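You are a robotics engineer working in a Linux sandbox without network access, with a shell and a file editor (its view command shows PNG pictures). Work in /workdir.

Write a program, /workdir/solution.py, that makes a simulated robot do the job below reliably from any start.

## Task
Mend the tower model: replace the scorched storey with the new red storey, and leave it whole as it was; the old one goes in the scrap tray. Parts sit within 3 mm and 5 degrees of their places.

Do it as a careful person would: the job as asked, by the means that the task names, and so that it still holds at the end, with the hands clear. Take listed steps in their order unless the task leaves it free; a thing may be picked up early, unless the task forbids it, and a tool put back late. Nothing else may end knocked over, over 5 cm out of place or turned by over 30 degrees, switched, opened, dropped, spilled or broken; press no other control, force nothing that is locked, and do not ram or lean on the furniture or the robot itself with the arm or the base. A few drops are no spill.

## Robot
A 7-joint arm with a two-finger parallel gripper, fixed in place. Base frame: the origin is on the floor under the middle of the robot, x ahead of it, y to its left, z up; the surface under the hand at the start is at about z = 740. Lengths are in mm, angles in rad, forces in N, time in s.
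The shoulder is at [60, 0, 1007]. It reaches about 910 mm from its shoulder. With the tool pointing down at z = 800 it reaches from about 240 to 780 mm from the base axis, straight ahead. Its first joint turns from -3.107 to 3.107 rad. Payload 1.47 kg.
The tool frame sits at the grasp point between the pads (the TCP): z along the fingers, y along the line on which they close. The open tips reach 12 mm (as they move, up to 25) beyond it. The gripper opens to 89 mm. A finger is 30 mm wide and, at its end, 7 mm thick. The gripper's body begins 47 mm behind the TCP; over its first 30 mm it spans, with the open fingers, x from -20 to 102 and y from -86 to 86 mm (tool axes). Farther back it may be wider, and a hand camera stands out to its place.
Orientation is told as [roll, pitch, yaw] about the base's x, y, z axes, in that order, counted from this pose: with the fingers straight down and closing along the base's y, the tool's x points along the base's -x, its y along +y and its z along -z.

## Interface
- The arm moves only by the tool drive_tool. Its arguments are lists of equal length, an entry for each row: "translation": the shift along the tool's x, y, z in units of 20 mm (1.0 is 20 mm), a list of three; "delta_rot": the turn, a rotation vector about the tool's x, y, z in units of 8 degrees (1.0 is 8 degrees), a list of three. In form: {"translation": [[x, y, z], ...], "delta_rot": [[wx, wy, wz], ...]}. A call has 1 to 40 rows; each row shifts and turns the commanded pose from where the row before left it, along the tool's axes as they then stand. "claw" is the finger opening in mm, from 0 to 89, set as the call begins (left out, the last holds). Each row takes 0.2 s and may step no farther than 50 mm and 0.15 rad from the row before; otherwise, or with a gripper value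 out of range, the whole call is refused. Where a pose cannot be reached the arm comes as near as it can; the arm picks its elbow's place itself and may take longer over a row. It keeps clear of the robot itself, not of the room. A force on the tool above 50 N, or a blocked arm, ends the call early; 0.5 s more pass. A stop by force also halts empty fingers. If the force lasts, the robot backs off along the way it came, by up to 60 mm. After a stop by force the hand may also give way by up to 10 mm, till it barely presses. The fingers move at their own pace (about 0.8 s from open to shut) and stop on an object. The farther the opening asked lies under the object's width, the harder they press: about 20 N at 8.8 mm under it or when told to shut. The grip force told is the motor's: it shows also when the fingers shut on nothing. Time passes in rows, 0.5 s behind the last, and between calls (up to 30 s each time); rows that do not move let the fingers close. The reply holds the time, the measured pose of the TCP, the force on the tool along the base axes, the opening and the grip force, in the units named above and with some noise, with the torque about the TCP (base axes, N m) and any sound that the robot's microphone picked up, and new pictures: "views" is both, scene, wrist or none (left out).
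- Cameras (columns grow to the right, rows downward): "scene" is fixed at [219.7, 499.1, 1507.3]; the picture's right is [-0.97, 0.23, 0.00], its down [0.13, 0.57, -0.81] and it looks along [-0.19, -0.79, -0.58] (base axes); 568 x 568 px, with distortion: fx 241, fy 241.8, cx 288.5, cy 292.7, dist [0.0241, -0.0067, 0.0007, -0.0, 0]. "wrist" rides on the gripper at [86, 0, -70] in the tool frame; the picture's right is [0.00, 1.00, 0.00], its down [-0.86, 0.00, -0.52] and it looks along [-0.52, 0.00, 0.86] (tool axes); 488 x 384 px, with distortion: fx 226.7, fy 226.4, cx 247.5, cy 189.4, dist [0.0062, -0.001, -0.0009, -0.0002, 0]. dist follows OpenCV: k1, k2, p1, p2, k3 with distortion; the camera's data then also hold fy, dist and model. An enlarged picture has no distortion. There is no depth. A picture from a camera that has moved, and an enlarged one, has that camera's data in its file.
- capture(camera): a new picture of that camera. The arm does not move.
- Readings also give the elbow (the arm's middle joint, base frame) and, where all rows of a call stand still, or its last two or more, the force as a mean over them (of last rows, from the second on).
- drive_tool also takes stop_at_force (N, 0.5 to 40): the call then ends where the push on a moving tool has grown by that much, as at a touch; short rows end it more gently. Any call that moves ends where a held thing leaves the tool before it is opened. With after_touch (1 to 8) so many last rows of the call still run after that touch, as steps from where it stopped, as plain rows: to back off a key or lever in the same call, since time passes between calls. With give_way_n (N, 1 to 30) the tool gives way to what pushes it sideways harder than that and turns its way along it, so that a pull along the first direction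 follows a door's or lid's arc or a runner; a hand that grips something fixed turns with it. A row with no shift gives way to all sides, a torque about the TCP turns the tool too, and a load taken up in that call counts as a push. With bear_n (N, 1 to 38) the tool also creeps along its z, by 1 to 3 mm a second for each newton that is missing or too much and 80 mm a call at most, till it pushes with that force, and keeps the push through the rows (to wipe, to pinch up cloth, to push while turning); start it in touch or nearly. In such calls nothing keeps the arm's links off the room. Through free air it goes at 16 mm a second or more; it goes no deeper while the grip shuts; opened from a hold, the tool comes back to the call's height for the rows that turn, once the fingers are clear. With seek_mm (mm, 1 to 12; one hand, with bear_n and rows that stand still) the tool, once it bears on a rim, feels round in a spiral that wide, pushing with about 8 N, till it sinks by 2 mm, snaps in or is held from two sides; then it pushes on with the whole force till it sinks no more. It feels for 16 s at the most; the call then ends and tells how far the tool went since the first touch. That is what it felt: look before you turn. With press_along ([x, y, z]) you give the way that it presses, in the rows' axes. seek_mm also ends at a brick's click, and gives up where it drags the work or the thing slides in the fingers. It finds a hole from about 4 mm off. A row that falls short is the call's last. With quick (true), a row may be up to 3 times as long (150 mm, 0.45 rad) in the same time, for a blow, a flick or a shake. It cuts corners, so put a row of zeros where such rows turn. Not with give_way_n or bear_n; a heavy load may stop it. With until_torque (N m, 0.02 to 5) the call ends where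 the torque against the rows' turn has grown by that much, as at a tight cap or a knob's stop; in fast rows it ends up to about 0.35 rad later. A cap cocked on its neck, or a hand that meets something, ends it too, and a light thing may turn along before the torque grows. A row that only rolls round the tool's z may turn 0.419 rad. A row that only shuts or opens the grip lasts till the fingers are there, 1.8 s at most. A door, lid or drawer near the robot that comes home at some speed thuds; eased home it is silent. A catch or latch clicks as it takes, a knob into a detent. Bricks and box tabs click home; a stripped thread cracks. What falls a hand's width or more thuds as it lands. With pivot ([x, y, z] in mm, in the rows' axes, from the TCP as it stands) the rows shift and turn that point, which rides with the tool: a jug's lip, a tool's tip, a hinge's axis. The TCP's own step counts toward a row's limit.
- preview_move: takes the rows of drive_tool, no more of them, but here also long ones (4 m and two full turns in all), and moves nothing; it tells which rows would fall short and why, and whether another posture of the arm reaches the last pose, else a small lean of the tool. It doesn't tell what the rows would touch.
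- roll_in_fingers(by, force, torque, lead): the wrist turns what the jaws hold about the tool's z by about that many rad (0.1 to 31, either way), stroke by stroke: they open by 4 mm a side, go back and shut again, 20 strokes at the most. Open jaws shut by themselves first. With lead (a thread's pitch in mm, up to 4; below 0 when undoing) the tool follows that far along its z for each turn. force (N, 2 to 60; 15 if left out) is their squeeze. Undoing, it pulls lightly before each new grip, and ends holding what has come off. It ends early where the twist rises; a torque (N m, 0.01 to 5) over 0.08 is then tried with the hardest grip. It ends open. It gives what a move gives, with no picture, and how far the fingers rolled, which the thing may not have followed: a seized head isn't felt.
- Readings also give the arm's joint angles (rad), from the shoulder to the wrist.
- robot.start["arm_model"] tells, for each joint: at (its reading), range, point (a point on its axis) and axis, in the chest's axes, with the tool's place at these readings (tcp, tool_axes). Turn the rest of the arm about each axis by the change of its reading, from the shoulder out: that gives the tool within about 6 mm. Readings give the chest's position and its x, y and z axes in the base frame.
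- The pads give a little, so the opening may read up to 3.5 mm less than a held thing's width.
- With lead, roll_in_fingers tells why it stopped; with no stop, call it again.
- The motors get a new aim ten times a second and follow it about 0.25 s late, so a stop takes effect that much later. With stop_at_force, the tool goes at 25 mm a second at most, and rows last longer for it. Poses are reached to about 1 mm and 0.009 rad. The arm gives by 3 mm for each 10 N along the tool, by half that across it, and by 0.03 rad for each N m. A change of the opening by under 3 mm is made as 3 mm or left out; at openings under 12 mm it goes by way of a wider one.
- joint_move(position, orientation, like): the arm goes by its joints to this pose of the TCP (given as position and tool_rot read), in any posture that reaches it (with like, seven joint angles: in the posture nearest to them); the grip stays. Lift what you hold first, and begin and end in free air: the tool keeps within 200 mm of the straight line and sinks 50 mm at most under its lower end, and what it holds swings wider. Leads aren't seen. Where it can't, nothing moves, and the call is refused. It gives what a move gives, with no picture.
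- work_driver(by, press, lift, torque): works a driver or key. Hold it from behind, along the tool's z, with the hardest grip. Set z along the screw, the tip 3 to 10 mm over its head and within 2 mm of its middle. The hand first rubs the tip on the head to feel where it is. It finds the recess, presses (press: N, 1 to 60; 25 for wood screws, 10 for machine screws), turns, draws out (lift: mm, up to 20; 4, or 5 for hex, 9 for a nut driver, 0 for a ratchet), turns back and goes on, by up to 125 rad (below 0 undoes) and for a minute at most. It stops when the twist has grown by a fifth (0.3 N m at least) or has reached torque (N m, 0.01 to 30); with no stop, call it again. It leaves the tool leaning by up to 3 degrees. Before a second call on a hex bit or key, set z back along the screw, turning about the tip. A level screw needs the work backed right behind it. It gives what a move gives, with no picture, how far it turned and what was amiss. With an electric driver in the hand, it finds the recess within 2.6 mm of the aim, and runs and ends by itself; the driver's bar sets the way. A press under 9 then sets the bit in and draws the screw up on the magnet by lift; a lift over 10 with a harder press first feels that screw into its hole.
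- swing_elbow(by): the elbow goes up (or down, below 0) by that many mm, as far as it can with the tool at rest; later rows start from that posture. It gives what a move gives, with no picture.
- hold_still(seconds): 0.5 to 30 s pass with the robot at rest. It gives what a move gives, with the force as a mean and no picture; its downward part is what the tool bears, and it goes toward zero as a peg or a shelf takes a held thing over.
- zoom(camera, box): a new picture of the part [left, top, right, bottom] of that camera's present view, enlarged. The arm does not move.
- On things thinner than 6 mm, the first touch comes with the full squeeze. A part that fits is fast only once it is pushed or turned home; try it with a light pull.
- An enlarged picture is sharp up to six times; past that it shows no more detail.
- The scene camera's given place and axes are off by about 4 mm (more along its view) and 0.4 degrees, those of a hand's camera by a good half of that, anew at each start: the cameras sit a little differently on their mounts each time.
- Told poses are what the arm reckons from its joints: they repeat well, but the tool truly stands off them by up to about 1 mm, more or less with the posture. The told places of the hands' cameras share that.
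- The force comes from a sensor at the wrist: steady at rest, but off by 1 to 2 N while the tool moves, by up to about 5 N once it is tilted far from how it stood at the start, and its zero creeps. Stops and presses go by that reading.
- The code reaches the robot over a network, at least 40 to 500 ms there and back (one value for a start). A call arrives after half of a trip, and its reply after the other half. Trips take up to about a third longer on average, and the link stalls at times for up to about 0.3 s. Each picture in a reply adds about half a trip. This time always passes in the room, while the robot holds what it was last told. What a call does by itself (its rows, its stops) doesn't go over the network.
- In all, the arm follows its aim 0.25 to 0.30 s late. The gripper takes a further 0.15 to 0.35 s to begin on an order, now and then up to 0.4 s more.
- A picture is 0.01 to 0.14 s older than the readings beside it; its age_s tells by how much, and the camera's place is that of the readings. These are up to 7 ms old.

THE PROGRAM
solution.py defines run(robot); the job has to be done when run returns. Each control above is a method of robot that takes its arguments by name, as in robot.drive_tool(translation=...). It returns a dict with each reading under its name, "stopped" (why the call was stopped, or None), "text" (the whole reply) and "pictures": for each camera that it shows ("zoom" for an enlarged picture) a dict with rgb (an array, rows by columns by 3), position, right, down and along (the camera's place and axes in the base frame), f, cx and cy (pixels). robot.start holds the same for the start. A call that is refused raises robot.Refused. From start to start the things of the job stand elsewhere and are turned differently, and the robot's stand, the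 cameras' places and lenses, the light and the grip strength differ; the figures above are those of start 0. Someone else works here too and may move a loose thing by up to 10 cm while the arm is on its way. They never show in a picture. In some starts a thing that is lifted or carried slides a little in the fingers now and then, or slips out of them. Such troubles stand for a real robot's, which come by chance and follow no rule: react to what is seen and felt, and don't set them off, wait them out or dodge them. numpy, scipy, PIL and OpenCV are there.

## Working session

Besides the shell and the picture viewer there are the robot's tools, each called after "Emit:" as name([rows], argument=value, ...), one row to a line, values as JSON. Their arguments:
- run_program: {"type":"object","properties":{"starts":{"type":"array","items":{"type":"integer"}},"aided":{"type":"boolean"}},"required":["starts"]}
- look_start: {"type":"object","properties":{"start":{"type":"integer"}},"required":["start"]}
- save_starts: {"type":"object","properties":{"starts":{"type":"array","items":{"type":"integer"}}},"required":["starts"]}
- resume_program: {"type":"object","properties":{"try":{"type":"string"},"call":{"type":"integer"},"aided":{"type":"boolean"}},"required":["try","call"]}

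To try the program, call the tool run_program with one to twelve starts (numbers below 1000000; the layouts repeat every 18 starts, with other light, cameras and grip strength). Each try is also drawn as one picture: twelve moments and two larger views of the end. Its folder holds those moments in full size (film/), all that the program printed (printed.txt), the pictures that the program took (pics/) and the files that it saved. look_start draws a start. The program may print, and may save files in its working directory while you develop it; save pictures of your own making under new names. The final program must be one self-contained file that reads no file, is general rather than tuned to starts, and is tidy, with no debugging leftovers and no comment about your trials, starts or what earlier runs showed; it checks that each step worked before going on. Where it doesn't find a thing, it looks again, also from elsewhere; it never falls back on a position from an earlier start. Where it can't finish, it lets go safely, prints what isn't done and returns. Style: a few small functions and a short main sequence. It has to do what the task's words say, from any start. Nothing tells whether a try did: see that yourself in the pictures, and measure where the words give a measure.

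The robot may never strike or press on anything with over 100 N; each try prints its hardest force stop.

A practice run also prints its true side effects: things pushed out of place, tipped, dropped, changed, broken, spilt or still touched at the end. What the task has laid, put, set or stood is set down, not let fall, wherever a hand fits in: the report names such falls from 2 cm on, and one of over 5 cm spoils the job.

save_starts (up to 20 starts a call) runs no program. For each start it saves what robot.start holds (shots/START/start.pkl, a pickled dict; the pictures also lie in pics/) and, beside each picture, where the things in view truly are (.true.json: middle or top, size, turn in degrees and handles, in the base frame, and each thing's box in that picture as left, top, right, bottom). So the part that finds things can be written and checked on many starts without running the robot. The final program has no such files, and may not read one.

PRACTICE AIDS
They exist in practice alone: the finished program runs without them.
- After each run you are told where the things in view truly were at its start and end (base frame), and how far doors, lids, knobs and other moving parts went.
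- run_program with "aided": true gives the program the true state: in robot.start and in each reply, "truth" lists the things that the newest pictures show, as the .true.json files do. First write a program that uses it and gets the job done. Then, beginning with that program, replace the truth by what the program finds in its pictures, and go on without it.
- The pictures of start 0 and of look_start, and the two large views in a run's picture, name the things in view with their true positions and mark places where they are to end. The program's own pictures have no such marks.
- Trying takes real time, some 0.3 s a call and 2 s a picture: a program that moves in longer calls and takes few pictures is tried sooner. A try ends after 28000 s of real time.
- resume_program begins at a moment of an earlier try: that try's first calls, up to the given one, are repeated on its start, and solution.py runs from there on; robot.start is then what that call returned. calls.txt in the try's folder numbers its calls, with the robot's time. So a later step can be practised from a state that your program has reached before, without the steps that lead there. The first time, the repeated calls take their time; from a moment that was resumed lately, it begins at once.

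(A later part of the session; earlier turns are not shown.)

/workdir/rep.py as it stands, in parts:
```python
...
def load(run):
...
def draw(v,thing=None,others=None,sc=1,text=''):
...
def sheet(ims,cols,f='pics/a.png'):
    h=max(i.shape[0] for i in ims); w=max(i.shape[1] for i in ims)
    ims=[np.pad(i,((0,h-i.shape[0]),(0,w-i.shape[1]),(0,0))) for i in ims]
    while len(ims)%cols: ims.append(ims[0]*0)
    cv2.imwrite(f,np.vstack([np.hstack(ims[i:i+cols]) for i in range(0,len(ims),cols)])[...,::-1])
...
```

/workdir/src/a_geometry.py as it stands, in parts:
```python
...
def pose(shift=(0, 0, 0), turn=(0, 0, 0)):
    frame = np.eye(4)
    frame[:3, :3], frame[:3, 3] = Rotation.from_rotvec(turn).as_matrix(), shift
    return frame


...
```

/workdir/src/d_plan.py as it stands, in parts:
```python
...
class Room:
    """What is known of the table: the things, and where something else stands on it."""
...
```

```bash
cd /workdir && cat src/c_arm.py src/d_plan.py
```

```text
# ---------------------------------------------------------------- arm

DOWN = np.array([0.0, 0.0, -1.0])
HALF_STEPS = (0.6, 0.6, 1.2, 0.007, 0.007, 0.007)     # the arm moves in steps of 1 mm and 0.009 rad


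def bearing(point):
    return np.arctan2(point[1] - SHOULDER[1], point[0] - SHOULDER[0])


def hand_pose(posture):
    """The tool's pose for a posture: position, lean (turns about x and y) and twist.
    At no twist the camera is on the side away from the shoulder."""
    upright = pose(turn=(0, 0, bearing(posture) + posture[5])) @ pose(turn=(np.pi, 0, 0))
    return pose(posture[:3], (*posture[3:5], 0)) @ upright


def posture_of(hand, about=0.0):
    """The reverse of hand_pose, with the twist within half a turn of about."""
    lean = unit(np.cross(DOWN, hand[:3, 2])) * np.arccos(np.clip(-hand[2, 2], -1, 1))
    twist = heading(pose(turn=-lean) @ hand) - bearing(hand[:3, 3])
    return np.r_[hand[:3, 3], lean[:2], (twist - about + np.pi) % (2 * np.pi) + about - np.pi]


def aimed(point, distance, twist=0.0, outward=0.0, leftward=0.0):
    """The tool pointing at the point from a distance, leaning from the vertical as told."""
    lean = Rotation.from_euler('z', bearing(point)).apply((leftward, -outward, 0))
    return backed(hand_pose(np.r_[point, lean[:2], twist]), distance)


def backed(hand, distance=HOVER):
    return hand @ pose((0, 0, -distance))


def within_reach(hand):
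    """A quick estimate, to spare asking the arm about hopeless poses."""
    flange = backed(hand, 247)[:3, 3] - SHOULDER
    aside = norm(np.cross(flange, hand[:3, 2])) - 76
    return np.hypot(aside, flange @ hand[:3, 2]) < 655 and abs(posture_of(hand)[5]) < 2.8


class Arm:
    """Moves the tool along straight lines, always starting from its measured pose."""

    def __init__(self, robot):
        self.robot, self.held, self.pose = robot, None, None
        self.read(robot.start)

    def read(self, reply):
        turn = Rotation.from_euler('xyz', reply['tool_rot']) * Rotation.from_euler('y', np.pi)
        before, self.pose = self.pose, pose(reply['position'], turn.as_rotvec())
        self.opening, self.roll = reply['opening'], reply['joint angles'][6]
        if self.held:
            self.held.pose = self.pose @ inv(before) @ self.held.pose

    def way(self, stops, pace, turn=0.13):
        """Poses from the present one through the stops, at most a pace and a turn apart."""
        postures = [posture_of(stop, -0.1 * self.roll) for stop in (self.pose, *stops)]
        poses = [self.pose]
        for a, b in zip(postures, postures[1:]):
            swing = abs(bearing(b) - bearing(a) + b[5] - a[5]) + norm(b[3:5] - a[3:5])
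            count = 1 + int(max(norm(b[:3] - a[:3]) / pace, swing / turn))
            poses += [hand_pose(a + (b - a) * (i + 1) / count) for i in range(count)]
        return poses

    @staticmethod
    def rows(poses):
        steps = np.array([step(a, b) for a, b in zip(poses, poses[1:])])
        return dict(translation=(steps[:, :3] / 20).tolist(), delta_rot=(steps[:, 3:] / np.radians(8)).tolist())

    def reaches(self, stops):
        return all(map(within_reach, stops[-1:])) and 'would fall short' not in self.robot.preview_move(
            **self.rows(self.way(stops, 120, 0.5)[:41]))

    def move(self, goal, pace=35.0, **options):
        """Moves to the goal; tells whether a touch ended the move."""
        poses = self.way([goal], pace, 0.11)
        for i in range(0, len(poses) - 1, 40):
            reply = self.robot.drive_tool(**self.rows(poses[i:i + 41]), **options)
            self.read(reply)
            if reply['stopped'] and ('stop_at_force' not in options or 'left the tool' in reply['stopped']):
                raise Mishap(reply['stopped'])
            if reply['stopped']:
                return True
        return False

    def home_in(self, goal, force):
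        """Moves gently to the goal, correcting each axis that is more than half a step off."""
        for share in (1, 0.8, 0.8, 0.8, 0.8, 0.8):
            place = self.pose[:3, 3]
            error = np.r_[goal[:3, 3] - place, self.pose[:3, :3] @ step(self.pose, goal)[3:]]
            error *= share * (abs(error) > HALF_STEPS)
            if not error.any():
                return
            if self.move(pose(place + error[:3], error[3:]) @ pose(-place) @ self.pose, 6, stop_at_force=force):
                raise Mishap('the hand touched something on its way')

    def grip(self, opening):
        self.read(self.robot.drive_tool(translation=[[0, 0, 0]], delta_rot=[[0, 0, 0]], claw=float(opening)))


# ---------------------------------------------------------------- planning

SIDE_ROOM = 22.0                                     # how much wider than a part the fingers open
GRIP_SHIFTS = sorted(itertools.product((0, 6, -6, 12, -12, 19, -19), (12, 16, 20, 24)), key=lambda s: abs(s[0]) + s[1])


def grasps(part):
    """Ways to turn the tool on a part, in the part's frame, with the width between the fingers."""
    for axis, sign, angle in itertools.product((0, 2, 1), (1, -1), np.radians(np.arange(0, 360, 10))):
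        if part.size[axis] < 85:
            across, first = sign * np.eye(3)[axis], np.eye(3)[axis - 1]
            grasp = pose(part.middle)
            grasp[:3, :3] = np.transpose([np.cross(across, first), across, first])
            yield grasp @ pose(turn=(0, angle, 0)), part.size[axis]


def effort(hand):
    """How awkward a pose of the tool is."""
    posture = posture_of(hand)
    return norm(posture[3:5]) + 0.02 * abs(posture[5]) + 0.01 * hand[2, 0] * -1


def resting(part, place, yaw, turn=(0, 0, 0)):
    """The part's pose when it is turned so and touches the table with its middle over the place."""
    frame = pose(place, (0, 0, yaw)) @ pose(turn=turn) @ pose(-part.middle)
    return raised(frame, place[2] - moved(frame, part.solids)[..., 2].min())


def distance_to_line(point, a, b):
    share = np.clip(dot(point - a, b - a) / (dot(b - a, b - a) + 1e-9), 0, 1)
    return norm((a + share * (b - a) - point)[:2])


class Room:
    """What is known of the table: the things, and where something else stands on it."""

    def __init__(self):
        self.board, self.tray = Thing('baseboard', board()), Thing('scrap tray', tray())
        self.new = Thing('red storey', storey('red'))
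        self.tower = [Thing('grey storey', storey('grey')),
                      Thing('scorched storey', storey('red', sooty=True)),
                      Thing('cream storey', storey('cream', balcony=True)),
                      Thing('yellow storey', storey('yellow')),
                      Thing('blue storey', storey('blue', balcony=True)),
                      Thing('white storey', storey('white')),
                      Thing('roof', roof())]
        self.clutter = np.empty((0, 8, 3))

    def things(self, but=None):
        return [t for t in (self.board, self.tray, self.new, *self.tower) if t.pose is not None and t is not but]

    def blocks(self, but=None):
        return np.concatenate([np.empty((0, 8, 3))] + [thing.blocks() for thing in self.things(but)])

    def obstacles(self, but=None):
        table = block((-2000, 2000), (-2000, 2000), (0, self.place()[2]))
        return np.concatenate([self.blocks(but), self.clutter, [table]])

    def place(self, x=0.0, y=0.0):
        """A point on the table, given in the baseboard's frame."""
        return moved(self.board.pose, np.array([x, y, 0]))

    def free_places(self, part, room):
        """Places before and beside the tower with so much room round them, the handiest first."""
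        tower, others = self.place(), [t.centre() for t in self.things(part) if not self.on_board(t)]

        def crossings(place):
            return sum(min(distance_to_line(other, tower, place), distance_to_line(place, tower, other)) < 75
                       for other in others)

        blocks = np.concatenate([self.blocks(part), self.clutter])
        places = [self.place(x, y) for x in range(-330, 331, 15) for y in range(-270, 1, 15) if np.hypot(x, y) > 170]
        places = [p for p in places if clearance(
            moved(pose(p, (0, 0, heading(self.board.pose))), box((0, 0, 20), (54, 90, 40)))[None], blocks, room) >= room]
        return sorted(places, key=lambda place: norm(place - tower) + 70 * crossings(place))

    def on_board(self, thing):
        return norm((thing.pose[:3, 3] - self.place())[:2]) < 60


def hand_fits(hand, blocks, obstacles):
    """Whether the hand has room at a pose and on the way to it."""
    return all(clearance(moved(backed(hand, back), blocks), obstacles, 3) >= 3 for back in (0, HOVER / 2, HOVER))


def choose(room, arm, part, goals):
    """The least awkward grasp that takes the part to one of the goals: grasp, width and goal."""
    obstacles, options = room.obstacles(part), []
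    for grasp, width in grasps(part):
        if (part.pose @ grasp)[2, 2] < -0.3:
            options += [(effort(part.pose @ grasp) + effort(goal @ grasp) + 0.01 * rank + 0.3 * (width != 54),
                         grasp, width, goal) for rank, goal in enumerate(goals) if (goal @ grasp)[2, 2] < -0.3]
    asked = 0
    for _, turned, width, goal in sorted(options, key=lambda option: option[0]):
        ends = [part.pose @ turned, goal @ turned]
        if asked > 30 or not all(within_reach(h) for end in ends for h in (backed(end, 12), backed(end, HOVER + 12))):
            continue
        blocks = np.concatenate([hand_blocks(width), hand_blocks(min(width + SIDE_ROOM, 89))])
        for shift, back in GRIP_SHIFTS:
            grasp = turned @ pose((shift, 0, -back))
            take, leave = part.pose @ grasp, goal @ grasp
            if (hand_fits(take, blocks, obstacles) and hand_fits(leave, blocks, obstacles)
                    and clearance(moved(grasp, hand_blocks(width + 4)), part.solids) > 1.5):
                asked += 1
                if arm.reaches([backed(take), take, raised(take, LIFT), raised(leave, LIFT), leave, backed(leave)]):
                    return grasp, width, goal
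                break
    return None


def route(arm, goal, blocks, obstacles):
    """Stops on a short way to the goal on which the blocks that ride with the tool stay clear."""
    start, end = arm.pose[:3, 3], goal[:3, 3]
    margin = min(15, *(clearance(moved(hand, blocks), obstacles) - 2 for hand in (arm.pose, goal)))
    options = [[goal]]
    for height in (start[2], end[2], *np.arange(min(start[2], end[2]) + 30, 1130, 30)):
        up, over = raised(arm.pose, height - start[2]), raised(goal, height - end[2])
        inward = (posture_of(up) + posture_of(over)) / 2
        inward[:2] = SHOULDER[:2] + 370 * unit(inward[:2] - SHOULDER[:2])
        options += [[up, over, goal], [up, hand_pose(inward), over, goal]]

    def length(stops):
        return norm(np.diff([start] + [stop[:3, 3] for stop in stops], axis=0), axis=1).sum()

    for stops in sorted(options, key=length):
        stops = [b for a, b in zip([arm.pose] + stops, stops) if not near(a, b, 0.1, 0.1)] or [goal]
        if (all(clearance(moved(hand, blocks), obstacles, 15) >= margin for hand in arm.way(stops, 12))
                and arm.reaches(stops)):
            return stops
    return None
```

```bash
cd /workdir && cat src/e_job.py src/z_dev.py
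```

```text
# ---------------------------------------------------------------- the job

class Worker:
    """Looks at, carries and stacks the room's things, and checks each step."""

    def __init__(self, robot):
        self.robot, self.arm, self.room = robot, Arm(robot), Room()
        self.eye = Eye(robot, self.arm)

    def travel(self, goal, opening=None):
        """Goes round what is on the table to the goal; tells whether there is a way."""
        blocks = hand_blocks(max(opening or 0, self.arm.opening))
        if self.arm.held:
            blocks = np.concatenate([blocks, moved(inv(self.arm.pose), self.arm.held.blocks())])
        stops = within_reach(goal) and route(self.arm, goal, blocks, self.room.obstacles(self.arm.held))
        for stop in stops or []:
            self.arm.move(stop, **({} if opening is None else {'claw': opening}))
        return bool(stops)

    def measure(self, thing, reach=10.0, spread=LOOSE):
        """Looks for the thing where it should be and corrects its pose; tells whether it is there."""
        expected, others = thing.pose, self.room.blocks(thing)
        view = self.eye.look(thing.centre(), 0.75 * thing.size.max())
        edges, marks = best_fit(thing, view, others, [expected], reach, spread)
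        if edges > 0.6 and marks >= 0:
            return True
        thing.pose = expected
        return False

    def spot(self, thing, upright=False):
        """Tries the patches of the thing's colour that can be seen from here."""
        wide, last, others = self.eye.look(), thing.pose, self.room.blocks(thing)
        camera = wide.camera()[:3, 3]
        for patch in blobs(wide, thing.paint, 5)[:6]:
            rays = wide.rays(patch)
            ray = unit(rays.min(0) + rays.max(0))
            distance = (TABLE_Z + 15 - camera[2]) / min(ray[2], -0.05)
            radius = norm(rays - ray, axis=1).max() * distance
            if not 0.3 < radius / thing.size.max() < 2 or distance > 900:
                continue
            point = camera + distance * ray
            view = self.eye.look(point, max(1.3 * radius, 0.8 * thing.size.max()))
            outlines = [o for o in blobs(view, thing.paint, 7)
                        if cv2.pointPolygonTest(o, view.pixels(point).tolist(), False) > 0]
            if (outlines and recognise(thing, view, others, outlines[0], upright)
                    and thing.blocks()[..., 2].min() > TABLE_Z - 20
                    and clearance(thing.blocks(), np.concatenate([others, self.room.clutter])) > -12):
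                thing.missing = False
                return True
        thing.pose = last
        return False

    def lookouts(self, first=None):
        """Brings the hand to one place after another from which the table can be seen."""
        points = [self.room.place(x, y) for x, y in ((40, 0), (280, 30), (-220, -20), (0, -200))]
        for twist, point in itertools.product((0, 1.4, -1.4), ([] if first is None else [first]) + points):
            for distance, outward in ((380, 0.55), (450, 0.7)):
                if self.travel(aimed(point, distance, twist, outward), 89):
                    yield
                    break

    def search(self, thing, upright=False):
        """Looks for the thing from here and then from elsewhere."""
        first = None if thing.pose is None else np.r_[thing.centre()[:2], TABLE_Z]
        if not any(self.spot(thing, upright) for _ in itertools.chain([None], self.lookouts(first))):
            raise Stuck(f'the {thing.name} was not found')

    def find_tower(self):
        """Finds the tower, then measures it and the camera's true place from several sides."""
        room = self.room
        levels = [(room.board, 0.0)] + [(part, BOARD + STOREY * i) for i, part in enumerate(room.tower)]
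        whole = Thing('tower', [(b + (0, 0, z), paint) for part, z in levels for b, paint in part.pieces])
        for swing in (0, -0.4, -0.4, -0.4, 1.6, 0.4):
            turn = pose(SHOULDER, (0, 0, swing)) @ pose(-SHOULDER)
            if swing and self.arm.reaches([turn @ self.arm.pose]):
                self.arm.move(turn @ self.arm.pose)
            if self.spot(whole, upright=True):
                break
        else:
            raise Stuck('the tower was not found')
        views = []
        for sight in ((0, 0.75, 0), (1.5, 0.55, 0.4), (0, 0.3, 0), (-1.5, 0.55, -0.4), None):
            for part, z in levels:
                part.pose, part.missing = raised(whole.pose, z), False
            middle = room.place() + (0, 0, 125)
            if sight and self.travel(aimed(middle, 290, *sight), 89):
                views.append(self.eye.look(middle, 150))
                fit(whole, views, room.clutter, 6, (9, 9, 3, 0.003, 0.003, 0.1), (2.5,) * 3 + (0.004,) * 3)
        if len(views) < 2 or min(rate(whole, view, room.clutter)[0] for view in views) < 0.5:
            raise Stuck('the tower does not look as expected')

    def note_clutter(self):
        """Marks what stands white on the table, such as the leaflet, as a heap to keep clear of."""
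        view, steps = self.eye.look(), np.arange(-450, 451, 10)
        grid = np.array([[self.room.place(x, y) for x in steps] for y in steps])
        shown = view.shows(grid.reshape(-1, 3), self.room.blocks()).reshape(grid.shape[:2])
        white = (shown & (view.likeness(view.colours(grid), 'white') > 0.3)).astype(np.uint8)
        white = cv2.morphologyEx(white, cv2.MORPH_OPEN, np.ones((3, 3), np.uint8))
        white = cv2.morphologyEx(white, cv2.MORPH_CLOSE, np.ones((15, 15), np.uint8))
        heights = np.minimum(40 * cv2.distanceTransform(white, cv2.DIST_L2, 3), 280)
        self.room.clutter = np.array([
            point + block((-10, 10), (-10, 10), (0, height))
            for point, height in zip(grid[::2, ::2].reshape(-1, 3), heights[::2, ::2].ravel()) if height > 0
        ]).reshape(-1, 8, 3)

    def survey(self):
        self.find_tower()
        next(self.lookouts(), None)
        self.note_clutter()
        self.search(self.room.new)
        self.search(self.room.tray, upright=True)

    def take(self, part, grasp, width):
        """Picks the part up, if it lies still where it was seen."""
        planned, opening = part.pose, min(width + SIDE_ROOM, 89)

        def confirm():
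            part.missing = not self.measure(part)
            if part.missing or not near(part.pose, planned, 4, 4):
                raise Mishap(f'the {part.name} is not where it was seen')

        if not self.travel(backed(part.pose @ grasp), opening):
            raise Mishap(f'no clear way to the {part.name}')
        confirm()
        self.arm.move(backed(part.pose @ grasp, HOVER - 8), 3)
        confirm()
        self.arm.home_in(part.pose @ grasp, 8)
        confirm()
        self.arm.home_in(part.pose @ grasp, 8)
        self.arm.grip(0)
        self.arm.held = part
        self.check_grip(width)
        if self.arm.move(raised(self.arm.pose, LIFT), 4, stop_at_force=10):
            raise Mishap(f'the {part.name} does not come free')
        self.check_grip(width)

    def check_grip(self, width):
        if abs(self.arm.opening - width) > 5:
            raise Mishap(f'the {self.arm.held.name} is not between the fingers')

    def hold_over(self, goal, height):
        """Sees how the part sits in the fingers and brings it just over the goal."""
        part = self.arm.held
        if not self.measure(part, 14):
            raise Mishap(f'the {part.name} is not seen in the fingers')
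        self.arm.home_in(raised(goal, height) @ inv(part.pose) @ self.arm.pose, 6)

    def put(self, grasp, width, goal):
        """Sets the held part down at the goal and lets go of it once it is borne there."""
        part = self.arm.held
        if not self.travel(raised(goal, LIFT) @ grasp):
            raise Mishap(f'no clear way for the {part.name}')
        self.check_grip(width)
        self.hold_over(goal, 17)
        for _ in range(3):
            self.hold_over(goal, 11)
            self.arm.move(raised(self.arm.pose, -15), 1.5, stop_at_force=5)
            if part.pose[2, 3] - goal[2, 3] < 5:
                self.let_go()
                return
            self.arm.move(raised(self.arm.pose, 8), 4)
        raise Mishap(f'the {part.name} does not go down')

    def let_go(self):
        self.arm.grip(min(self.arm.opening + SIDE_ROOM - 4, 89))
        self.arm.held = None
        self.arm.move(backed(self.arm.pose), 12)

    def recover(self):
        """Gets the hand clear after a mishap, setting down what it may still hold."""
        part = self.arm.held
        if part and self.arm.opening > part.size.min() - 5:
            self.arm.move(raised(self.arm.pose, TABLE_Z - 5 - part.blocks()[..., 2].min()), 3, stop_at_force=5)
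        if part:
            part.missing, self.arm.held = True, None
            self.arm.grip(np.clip(self.arm.opening + SIDE_ROOM, 76, 89))
        self.arm.move(backed(self.arm.pose, 35), 12)

    def detours(self, part):
        """Poses on the free table from which the part is easier to take: upright, or half way up."""
        places = self.room.free_places(part, 90)[:60:20] + self.room.free_places(part, 40)[:1]
        yaws = heading(self.room.board.pose) + np.radians([0, 45, -45, 90, -90, 135, -135, 180])
        yield [resting(part, place, yaw) for place in places for yaw in yaws[:5]]
        tip = -1.0 if part.name == 'roof' else -np.pi / 2
        yield [resting(part, place, yaw, (tip, 0, 0)) for place in places for yaw in yaws]

    def bring(self, part, goals, tolerance):
        """Brings the part to one of the poses that goals() gives, whatever befalls it on the way."""
        for _ in range(14):
            try:
                if part.missing:
                    self.search(part)
                stages = itertools.chain([goals()], self.detours(part))
                plans = ((stage, choose(self.room, self.arm, part, poses)) for stage, poses in enumerate(stages))
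                stage, plan = next((found for found in plans if found[1]), (0, None))
                if not plan:
                    part.missing = True
                    raise Mishap(f'there is no grasp on the {part.name}')
                self.take(part, *plan[:2])
                self.put(*plan)
                part.missing = not self.measure(part)
                if stage == 0 and not part.missing and near(part.pose, plan[2], *tolerance):
                    return
            except Mishap as mishap:
                print(f'{mishap}; trying again')
                self.recover()
        raise Stuck(f'the {part.name} could not be put in its place')

    def park(self, part):
        room = self.room
        self.bring(part, lambda: [resting(part, place, heading(room.board.pose))
                                  for place in room.free_places(part, 45)[:120:6]], (15, 10))

    def scrap(self, part):
        tray = self.room.tray
        self.bring(part, lambda: [raised(tray.pose, TRAY_FLOOR) @ pose(turn=(0, 0, turn))
                                  for turn in np.radians(np.arange(0, 360, 15))], (15, 10))

    def stack(self, part, support):
        def seat():
            twist = heading(support.pose) + np.pi / 2 - bearing(support.centre())
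            if any(self.travel(aimed(support.centre(), HOVER + 12, twist, lean), 76) for lean in (0, 0.2)):
                self.measure(support, 6)
            return [pose(support.pose[:3, 3] + (0, 0, STOREY), (0, 0, heading(support.pose)))]

        self.bring(part, seat, (2.5, 3))

    def withdraw(self):
        try:
            self.recover()
            next(self.lookouts(), None)
        except (Mishap, self.robot.Refused) as trouble:
            print(f'the hand could not withdraw: {trouble}')


def run(robot):
    worker = Worker(robot)
    ground, scorched, *upper = worker.room.tower
    rebuilt = [ground, worker.room.new, *upper]
    steps = [('look over the table', worker.survey)]
    steps += [(f'take off the {part.name}', worker.park, part) for part in reversed(upper)]
    steps += [('put the scorched storey in the tray', worker.scrap, scorched)]
    steps += [(f'set on the {part.name}', worker.stack, part, below) for below, part in zip(rebuilt, rebuilt[1:])]
    try:
        while steps:
            _, action, *parts = steps[0]
            action(*parts)
            steps.pop(0)
        print('The tower is mended.')
    except (Stuck, Mishap, robot.Refused) as trouble:
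        print(f'Stopped: {trouble}. Not done: {"; ".join(step[0] for step in steps)}.')
    worker.withdraw()


# ================= development harness (not part of the final program)
import pickle as _pk, time as _tm, traceback as _tb, sys as _sys
_run = run
_LOG = open('log.txt', 'w', buffering=1)
_VIEWS = []
_T = {}
_NAMES = {'roof': 'model roof', 'baseboard': 'tower baseboard', 'tower': 'tower baseboard'}
_STATE = {'t': 0, 'n': 0}
def _log(*a): print('%6.1f #%d' % (_STATE['t'], _STATE['n']), *a, file=_LOG)
def _f(v, d=1): return '[' + ' '.join('%.*f' % (d, x) for x in v) + ']'
def _desc(frame):
    return _f(frame[:3, 3]) + ' yaw %.1f tilt %.1f' % (np.degrees(np.arctan2(frame[1, 0], frame[0, 0])), np.degrees(np.arccos(np.clip(frame[2, 2], -1, 1))))
def _truth(thing):
    t = _T.get(_NAMES.get(thing.name, thing.name))
    if not t or 'centre' not in t or thing.pose is None: return ''
    lo, hi = thing.solids.reshape(-1, 3).min(0), thing.solids.reshape(-1, 3).max(0)
    c = moved(thing.pose, (lo + hi) / 2) - (0, 0, .5 * ('storey' in thing.name))
    if thing.name in ('tower', 'baseboard'): c = moved(thing.pose, np.array([0, 0, 12.]))
    e = (np.degrees(np.arctan2(thing.pose[1, 0], thing.pose[0, 0])) - t['yaw'] + 180) % 360 - 180
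    return ' ERR ' + _f(c - t['centre']) + ' %.1f truetilt %s' % (e, t.get('tilt'))
class _Spy:
    def __init__(s, robot): s.r = robot; s.start = robot.start; s.Refused = robot.Refused; s.note(robot.start)
    def note(s, o):
        for t in o.get('truth') or []: _T[t['name']] = {**_T.get(t['name'], {}), **t}
        _STATE['t'] = o.get('time_s', _STATE['t'])
    def __getattr__(s, name):
        def call(**k):
            o = getattr(s.r, name)(**k); _STATE['n'] += 1; s.note(o)
            if name == 'drive_tool':
                extra = [x for x in o if x.startswith('out of')]
                _log('   drive', len(k['translation']), {a: b for a, b in k.items() if a not in ('translation', 'delta_rot')}, o['position'], o['tool_rot'], 'F', o['wrist_force'], 'op', o['opening'], 'j7', o['joint angles'][6], o['stopped'] or '', extra or '')
            elif name == 'preview_move' and 'would fall short' in o: _log('   preview', o['would fall short'][-110:])
            return o
        return call
def _wrap(owner, name, show):
    f = getattr(owner, name) if owner else globals()[name]
    def g(*a, **k):
        t = _tm.process_time()
        try: r = f(*a, **k)
        except Exception as e: _log(name, 'raised', repr(e)); raise
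        _log(name, show(r, *a, **k), '(%.1fs)' % (_tm.process_time() - t)); return r
    if owner: setattr(owner, name, g)
    else: globals()[name] = g
_look = Eye.look
def _look2(self, *a, **k):
    v = _look(self, *a, **k); v.n = _STATE['n']
    _VIEWS.append(dict(n=v.n, told=v.told, f=v.f, centre=v.centre, opening=self.arm.opening, correction=self.correction, truth=dict(_T), poses={t.name: t.pose for t in _W[0].room.things()}, fits=[]))
    return v
Eye.look = _look2
def _bf(r, thing, view, others, guesses, reach, spread):
    _VIEWS[-1]['fits'].append((thing.name, thing.pose, r, guesses, reach, spread))
    return '%s n=%d %.2f %.2f ' % (thing.name, len(guesses), *r) + (_desc(thing.pose) + _truth(thing) if thing.pose is not None else '')
_wrap(None, 'best_fit', _bf)
_wrap(None, 'choose', lambda r, room, arm, part, goals: '%s %d goals -> %s' % (part.name, len(goals), r and (_f(r[0][:3, 3]), r[1], _f(posture_of(part.pose @ r[0])[3:], 2), _f(posture_of(r[2] @ r[0])[3:], 2), _desc(inv(room.board.pose) @ r[2]))))
_wrap(None, 'route', lambda r, *a: r and [_f(s[:3, 3], 0) for s in r])
_wrap(Worker, 'find_tower', lambda r, w: _desc(w.room.board.pose) + _truth(w.room.board) + ' corr ' + _f(step(np.eye(4), w.eye.correction), 4))
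_wrap(Worker, 'note_clutter', lambda r, w: len(w.room.clutter))
_wrap(Worker, 'spot', lambda r, w, t, *a, **k: (t.name, r))
_wrap(Worker, 'bring', lambda r, w, p, *a: '=========== ' + p.name + ' ' + _desc(inv(w.room.board.pose) @ p.pose))
_lg = Worker.let_go
def _lg2(self):
    _log('release', self.arm.held.name, _desc(inv(self.room.board.pose) @ self.arm.held.pose)); _lg(self)
Worker.let_go = _lg2
_W = []
_init = Worker.__init__
def _init2(self, robot): _W.append(self); _init(self, robot)
Worker.__init__ = _init2
def run(robot):
    try: _run(_Spy(robot))
    finally:
        w = _W[0]
        _pk.dump(dict(views=_VIEWS, mount=w.eye.mount, table=w.eye.table, clutter=w.room.clutter), open('views.pkl', 'wb'))
        print('t=%.0f calls=%d cpu=%.0f' % (_STATE['t'], _STATE['n'], _tm.process_time()))
```

```bash
cd /workdir && cat rep.py summ.py dims.py ed.py; ls runs | tail -30
```

```text
"""Replay helper: rebuilds Views from a run folder."""
import pickle, sys, glob, types, importlib, numpy as np, cv2
import clean as S
def load(run):
    d=pickle.load(open(f'{run}/views.pkl','rb')); out=[]
    files=sorted(glob.glob(f'{run}/pics/*_zoom.png'),key=lambda f:int(f.split('/')[-1].split('_')[0]))
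    for r,f in zip(d['views'],files):
        eye=types.SimpleNamespace(mount=d['mount'],table=d['table'],correction=r['correction'],arm=types.SimpleNamespace(opening=r['opening']))
        rgb=cv2.imread(f)[...,::-1].copy(); t=r['told']
        v=S.View(eye,dict(rgb=rgb,position=t[:3,3],right=t[:3,0],down=t[:3,1],along=t[:3,2],f=r['f'],cx=r['centre'][0],cy=r['centre'][1])); v.rec=r; v.raw=rgb; v.n=r['n']; v.run=run; v.clutter=d['clutter']
        out.append(v)
    return out
def room_of(v):
    room=S.Room()
    for t in (room.board,room.tray,room.new,*room.tower): t.pose=v.rec['poses'].get(t.name)
    return room
def thing_of(room,name):
    for t in (room.board,room.tray,room.new,*room.tower):
        if t.name==name: return t
    levels=[(room.board,0.0)]+[(p,S.BOARD+S.STOREY*i) for i,p in enumerate(room.tower)]
    return S.Thing('tower',[(b+(0,0,z),paint) for p,z in levels for b,paint in p.pieces])
def draw(v,thing=None,others=None,sc=1,text=''):
    im=(255*(v.raw/255.)**0.75).astype(np.uint8); im=cv2.resize(im,None,fx=sc,fy=sc,interpolation=cv2.INTER_CUBIC)
    P=lambda p:((v.pixels(p)+.5)*sc-.5).round().astype(int)
    for f in v.fingers: cv2.polylines(im,[cv2.convexHull(P(f).clip(-1e4,1e4).astype(np.int32))],True,(90,90,255),1)
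    if thing is not None and thing.pose is not None:
        try:
            pts,ac,ol,off,st,gr=S.scan_edges(thing,v,others,2)[:6]
            ok=(st*(abs(off)<0.5+gr)).max(1)>0.2
            for p,o,k in zip(P(S.moved(thing.pose,pts)),ol,ok): cv2.circle(im,tuple(map(int,p)),1,((0,255,0) if k else (255,0,255)) if o else (0,255,255),-1)
        except S.Mishap: pass
    cv2.putText(im,f'{v.run.split("/")[-1]} #{v.n} {text}',(3,12),0,.42,(255,255,0),1)
    return im
def sheet(ims,cols,f='pics/a.png'):
    h=max(i.shape[0] for i in ims); w=max(i.shape[1] for i in ims)
    ims=[np.pad(i,((0,h-i.shape[0]),(0,w-i.shape[1]),(0,0))) for i in ims]
    while len(ims)%cols: ims.append(ims[0]*0)
    cv2.imwrite(f,np.vstack([np.hstack(ims[i:i+cols]) for i in range(0,len(ims),cols)])[...,::-1])
def show(v,sc=1):
    if not v.rec['fits']: return draw(v,sc=sc)
    name,pose,r=v.rec['fits'][-1][:3]; room=room_of(v); t=thing_of(room,name); o=room.blocks(t) if name!='tower' else np.empty((0,8,3)); t.pose=pose
    return draw(v,t,o,sc,'%s %.2f %.2f'%(name,*r[:2]))
if __name__=='__main__':
    V={v.n:v for v in load(sys.argv[1])}; sheet([show(V[int(n)]) for n in sys.argv[2:]],4)
import sys,glob,re,numpy as np
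for run in sorted(sum([glob.glob(f'runs/{a}_start*') for a in sys.argv[1:]],[]),key=lambda r:(r[:8],int(r.split('start')[1].split('_')[0]))):
    L=open(run+'/log.txt').read().split('\n')
    print('##',run, [l[l.index('ERR'):] for l in L if ' find_tower' in l and 'ERR' in l])
    low=[l[7:150] for l in L if (m:=re.search(r'best_fit .* n=1 (\S+) (\S+)',l)) and (float(m[1])<0.7 or float(m[2])<0.15)]
    for l in low[:6]: print('   ',l)
    if len(low)>6: print('    ... %d low'%len(low))
from rep import *
from collections import defaultdict
from numpy.linalg import inv,norm
acc=defaultdict(list); col=defaultdict(list)
runs=sum([glob.glob(f'runs/{a}_start*') for a in sys.argv[1:]],[])
real=S.View.likeness
for run in runs:
    seen=defaultdict(int)
    for v in load(run):
        if not v.rec['fits']: continue
        name,pose,r=v.rec['fits'][-1][:3]
        if pose is None or name in('tower','scrap tray') or r[0]<0.5 or r[1]<0.1 or pose[2,2]<0.9: continue
        seen[name]+=1
        if seen[name]>14: continue
        room=room_of(v); t=thing_of(room,name); o=room.blocks(t); t.pose=pose
        S.View.likeness=lambda s,rgb,p: np.ones(rgb.shape[:-1])*0.5
        S.fit(t,[v],o,2)
        shown=S.visible(t,v,o,t.edges[0]+0.7*t.edges[1],t.edges[2])
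        pts,ac,ol,off,st,gr=S.scan_edges(t,v,o,2)[:6]
        inw,nor,pa=[c[shown] for c in t.edges[1:]]
        k=st.argmax(1); d=off[np.arange(len(k)),k]/-S.dot(ac,inw)
        c=S.tint(v.colours(S.moved(t.pose,pts+2.5*inw)[:,None]))[:,0]-v.eye.table
        for p,i,n,a,dd,s,cc in zip(pts,inw,nor,pa,d,st.max(1),c):
            key=('roof' if name=='roof' else 'storey',str(a) if a!=t.paint else 'body',tuple(n.round(1)+0),tuple(i.round(1)+0),round(float(p@-i),1))
            if s>0.1: acc[key].append(dd)
            col[(name[:5] if a==t.paint else name[:2]+'-'+a,'top' if n[2]>.5 else 'side')].append(cc)
for k in sorted(acc):
    if len(acc[k])>25: print(k[:2],*[np.array(x) for x in k[2:4]],k[4],'n',len(acc[k]),'outward %.2f iqr %.2f'%(np.median(acc[k]),np.subtract(*np.percentile(acc[k],[75,25]))))
np.set_printoptions(precision=2,suppress=True)
for k in sorted(col): print(k,len(col[k]),*np.percentile(col[k],[3,50,97],axis=0).T)
def sub(path, old, new, count=1):
    s = open(path).read()
    assert s.count(old) >= 1, (path, old[:60])
    assert count != 1 or s.count(old) == 1, ('not unique', path, old[:60])
    open(path, 'w').write(s.replace(old, new))
def between(path, start, end, new):
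    s = open(path).read(); a = s.index(start); b = s.index(end, a) if end else len(s)
    open(path, 'w').write(s[:a] + new + s[b:])
A, B, C, D, E, Z = ['/workdir/src/' + n + '.py' for n in ('a_geometry', 'b_vision', 'c_arm', 'd_plan', 'e_job', 'z_dev')]
004_start0
005_start0
005_start1
005_start2
005_start3
005_start4
005_start5
006_start10
006_start11
006_start12
006_start13
006_start14
006_start15
006_start16
006_start17
006_start6
006_start7
006_start8
006_start9
007_start10
007_start5
008_start10
009_start2
010_start2
011_start0
011_start1
011_start3
011_start4
011_start5
011_start6
```

View /workdir/start0/pics/000_scene.png

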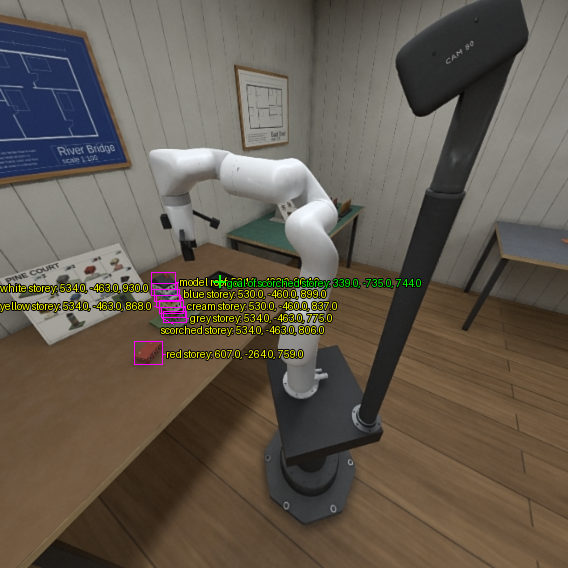

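```bash
cd /workdir && grep -n "tray" runs/011_start0/log.txt | head -20; grep -n "tray" runs/011_start5/log.txt | head; python -c "
import json,glob
for f in sorted(glob.glob('shots/0/pics/*true.json')): 
    d=json.load(open(f)); print(f); print(json.dumps(d)[:3000])
"; nproc
```

```text
19:  27.4 #21 best_fit scrap tray n=6 0.63 0.00 [338.7 -741.4 732.5] yaw -135.1 tilt 0.1 (0.2s)
20:  27.4 #21 best_fit scrap tray n=2 0.75 0.00 [338.6 -742.6 731.1] yaw -135.1 tilt 0.1 (0.1s)
21:  27.4 #21 spot ('scrap tray', True) (0.3s)
19:  29.9 #21 best_fit scrap tray n=6 0.55 0.00 [339.7 -667.4 733.7] yaw 45.1 tilt 0.1 ERR [0.7 -2.4 -6.3] -179.9 truetilt 0 (0.2s)
20:  29.9 #21 best_fit scrap tray n=2 0.55 0.00 [339.7 -668.8 731.8] yaw 45.0 tilt 0.1 ERR [0.7 -3.8 -8.2] -180.0 truetilt 0 (0.1s)
21:  29.9 #22 best_fit scrap tray n=6 0.09 0.00 [647.8 -463.7 740.0] yaw 49.8 tilt 0.0 ERR [308.8 201.3 0.0] -175.2 truetilt 0 (0.1s)
22:  29.9 #22 best_fit scrap tray n=2 0.09 0.00 [647.7 -463.9 740.0] yaw 49.8 tilt 0.0 ERR [308.7 201.1 0.0] -175.2 truetilt 0 (0.0s)
23:  29.9 #23 best_fit scrap tray n=6 0.08 0.00 [222.0 -146.7 740.4] yaw -163.7 tilt 0.0 ERR [-117.0 518.3 0.4] -28.7 truetilt 0 (0.2s)
24:  29.9 #23 best_fit scrap tray n=2 0.05 0.00 [221.5 -145.3 740.9] yaw -165.4 tilt 0.0 ERR [-117.5 519.7 0.9] -30.4 truetilt 0 (0.0s)
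25:  29.9 #23 spot ('scrap tray', False) (0.7s)
28:  35.4 #27 best_fit scrap tray n=6 0.56 0.00 [339.3 -667.6 733.6] yaw -135.1 tilt 0.1 ERR [0.3 -2.6 -6.4] -0.1 truetilt 0 (0.2s)
29:  35.4 #27 best_fit scrap tray n=2 0.53 0.00 [339.2 -668.8 732.0] yaw -135.0 tilt 0.1 ERR [0.2 -3.8 -8.0] -0.0 truetilt 0 (0.1s)
30:  35.4 #28 best_fit scrap tray n=6 0.16 0.00 [635.8 -453.8 740.0] yaw -126.7 tilt 0.0 ERR [296.8 211.2 -0.0] 8.3 truetilt 0 (0.1s)
shots/0/pics/000_scene.true.json
{"time_s": 0.0, "things": [{"name": "grey storey", "centre": [534.0, -463.0, 775.0], "size": [54.0, 80.0, 39.0], "yaw": -135.0, "tilt": 0, "foot_top_z": [756.0, 795.0], "box": [163, 311, 186, 322]}, {"name": "red storey", "centre": [607.0, -264.0, 759.0], "size": [54.0, 80.0, 39.0], "yaw": -27.0, "tilt": 0, "foot_top_z": [740.0, 779.0], "box": [134, 341, 162, 364]}, {"name": "cream storey", "centre": [530.0, -460.0, 837.0], "size": [54.0, 90.0, 39.0], "yaw": -135.0, "tilt": 0, "foot_top_z": [818.0, 857.0], "box": [159, 300, 183, 313]}, {"name": "yellow storey", "centre": [534.0, -463.0, 868.0], "size": [54.0, 80.0, 39.0], "yaw": -135.0, "tilt": 0, "foot_top_z": [849.0, 888.0], "box": [156, 295, 180, 307]}, {"name": "blue storey", "centre": [530.0, -460.0, 899.0], "size": [54.0, 90.0, 39.0], "yaw": -135.0, "tilt": 0, "foot_top_z": [880.0, 919.0], "box": [154, 289, 179, 301]}, {"name": "white storey", "centre": [534.0, -463.0, 930.0], "size": [54.0, 80.0, 39.0], "yaw": -135.0, "tilt": 0, "foot_top_z": [911.0, 950.0], "box": [151, 283, 177, 295]}, {"name": "model roof", "centre": [534.0, -463.0, 964.0], "size": [54.0, 88.0, 44.0], "yaw": -135.0, "tilt": 0, "foot_top_z": [942.0, 986.0], "box": [151, 272, 175, 289]}, {"name": "scorched storey", "centre": [534.0, -463.0, 806.0], "size": [54.0, 80.0, 39.0],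 "yaw": -135.0, "tilt": 0, "foot_top_z": [787.0, 826.0], "box": [161, 307, 185, 317]}, {"name": "scrap tray", "top": [339.0, -735.0, 744.0], "size": [132.0, 122.0], "yaw": -135.0}]}
shots/0/pics/000_wrist.true.json
{"time_s": 0.0, "things": [{"name": "grey storey", "centre": [534.0, -463.0, 775.0], "size": [54.0, 80.0, 39.0], "yaw": -135.0, "tilt": 0, "foot_top_z": [756.0, 795.0], "box": [149, 162, 192, 189]}, {"name": "red storey", "centre": [607.0, -264.0, 759.0], "size": [54.0, 80.0, 39.0], "yaw": -27.0, "tilt": 0, "foot_top_z": [740.0, 779.0], "box": [238, 189, 276, 222]}, {"name": "cream storey", "centre": [530.0, -460.0, 837.0], "size": [54.0, 90.0, 39.0], "yaw": -135.0, "tilt": 0, "foot_top_z": [818.0, 857.0], "box": [137, 174, 186, 207]}, {"name": "yellow storey", "centre": [534.0, -463.0, 868.0], "size": [54.0, 80.0, 39.0], "yaw": -135.0, "tilt": 0, "foot_top_z": [849.0, 888.0], "box": [131, 183, 182, 215]}, {"name": "blue storey", "centre": [530.0, -460.0, 899.0], "size": [54.0, 90.0, 39.0], "yaw": -135.0, "tilt": 0, "foot_top_z": [880.0, 919.0], "box": [123, 190, 178, 226]}, {"name": "white storey", "centre": [534.0, -463.0, 930.0], "size": [54.0, 80.0, 39.0], "yaw": -135.0, "tilt": 0, "foot_top_z": [911.0, 950.0], "box": [114, 201, 174, 238]}, {"name": "model roof", "centre": [534.0, -463.0, 964.0], "size": [54.0, 88.0, 44.0], "yaw": -135.0, "tilt": 0, "foot_top_z": [942.0, 986.0], "box": [109, 211, 170, 251]}, {"name": "scorched storey", "centre": [534.0, -463.0, 806.0], "size": [54.0, 80.0, 39.0], "yaw": -135.0, "tilt": 0, "foot_top_z": [787.0, 826.0], "box": [145, 168, 189, 195]}, {"name": "scrap tray", "top": [339.0, -735.0, 744.0], "size": [132.0, 122.0], "yaw": -135.0}]}
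2
```

```bash
cd /workdir && cat > /tmp/tr.py <<'EOF'
import sys; sys.path.insert(0,'/workdir')
from rep import *
import json
ims=[]
for run in sorted(glob.glob('runs/011_start*'))+['runs/009_start2']:
    st=run.split('start')[1]
    T=[t for t in json.load(open(f'shots/{st}/pics/000_scene.true.json'))['things'] if 'tray' in t['name']][0]
    k=0
    for v in load(run):
        if v.rec['fits'] and v.rec['fits'][-1][0]=='scrap tray' and np.linalg.norm(v.rec['fits'][-1][1][:2,3]-T['top'][:2])<40 and k<1:
            k+=1
            t=S.Room().tray; t.pose=S.pose((*T['top'][:2],740),(0,0,np.radians(T['yaw'])))
            print(run,v.n,T)
            ims.append(draw(v,t,np.empty((0,8,3)),1))
sheet(ims,3)
EOF
python /tmp/tr.py
```

```text
runs/011_start0 21 {'name': 'scrap tray', 'top': [339.0, -735.0, 744.0], 'size': [132.0, 122.0], 'yaw': -135.0}
runs/011_start1 21 {'name': 'scrap tray', 'top': [269.0, -665.0, 744.0], 'size': [132.0, 122.0], 'yaw': -135.0}
runs/011_start3 21 {'name': 'scrap tray', 'top': [304.0, -629.0, 744.0], 'size': [132.0, 122.0], 'yaw': -135.0}
runs/011_start4 21 {'name': 'scrap tray', 'top': [304.0, -629.0, 744.0], 'size': [132.0, 122.0], 'yaw': -135.0}
runs/011_start5 21 {'name': 'scrap tray', 'top': [339.0, -665.0, 744.0], 'size': [132.0, 122.0], 'yaw': -135.0}
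runs/011_start6 21 {'name': 'scrap tray', 'top': [375.0, -629.0, 744.0], 'size': [132.0, 122.0], 'yaw': -135.0}
runs/009_start2 22 {'name': 'scrap tray', 'top': [304.0, -629.0, 744.0], 'size': [132.0, 122.0], 'yaw': -135.0}
```

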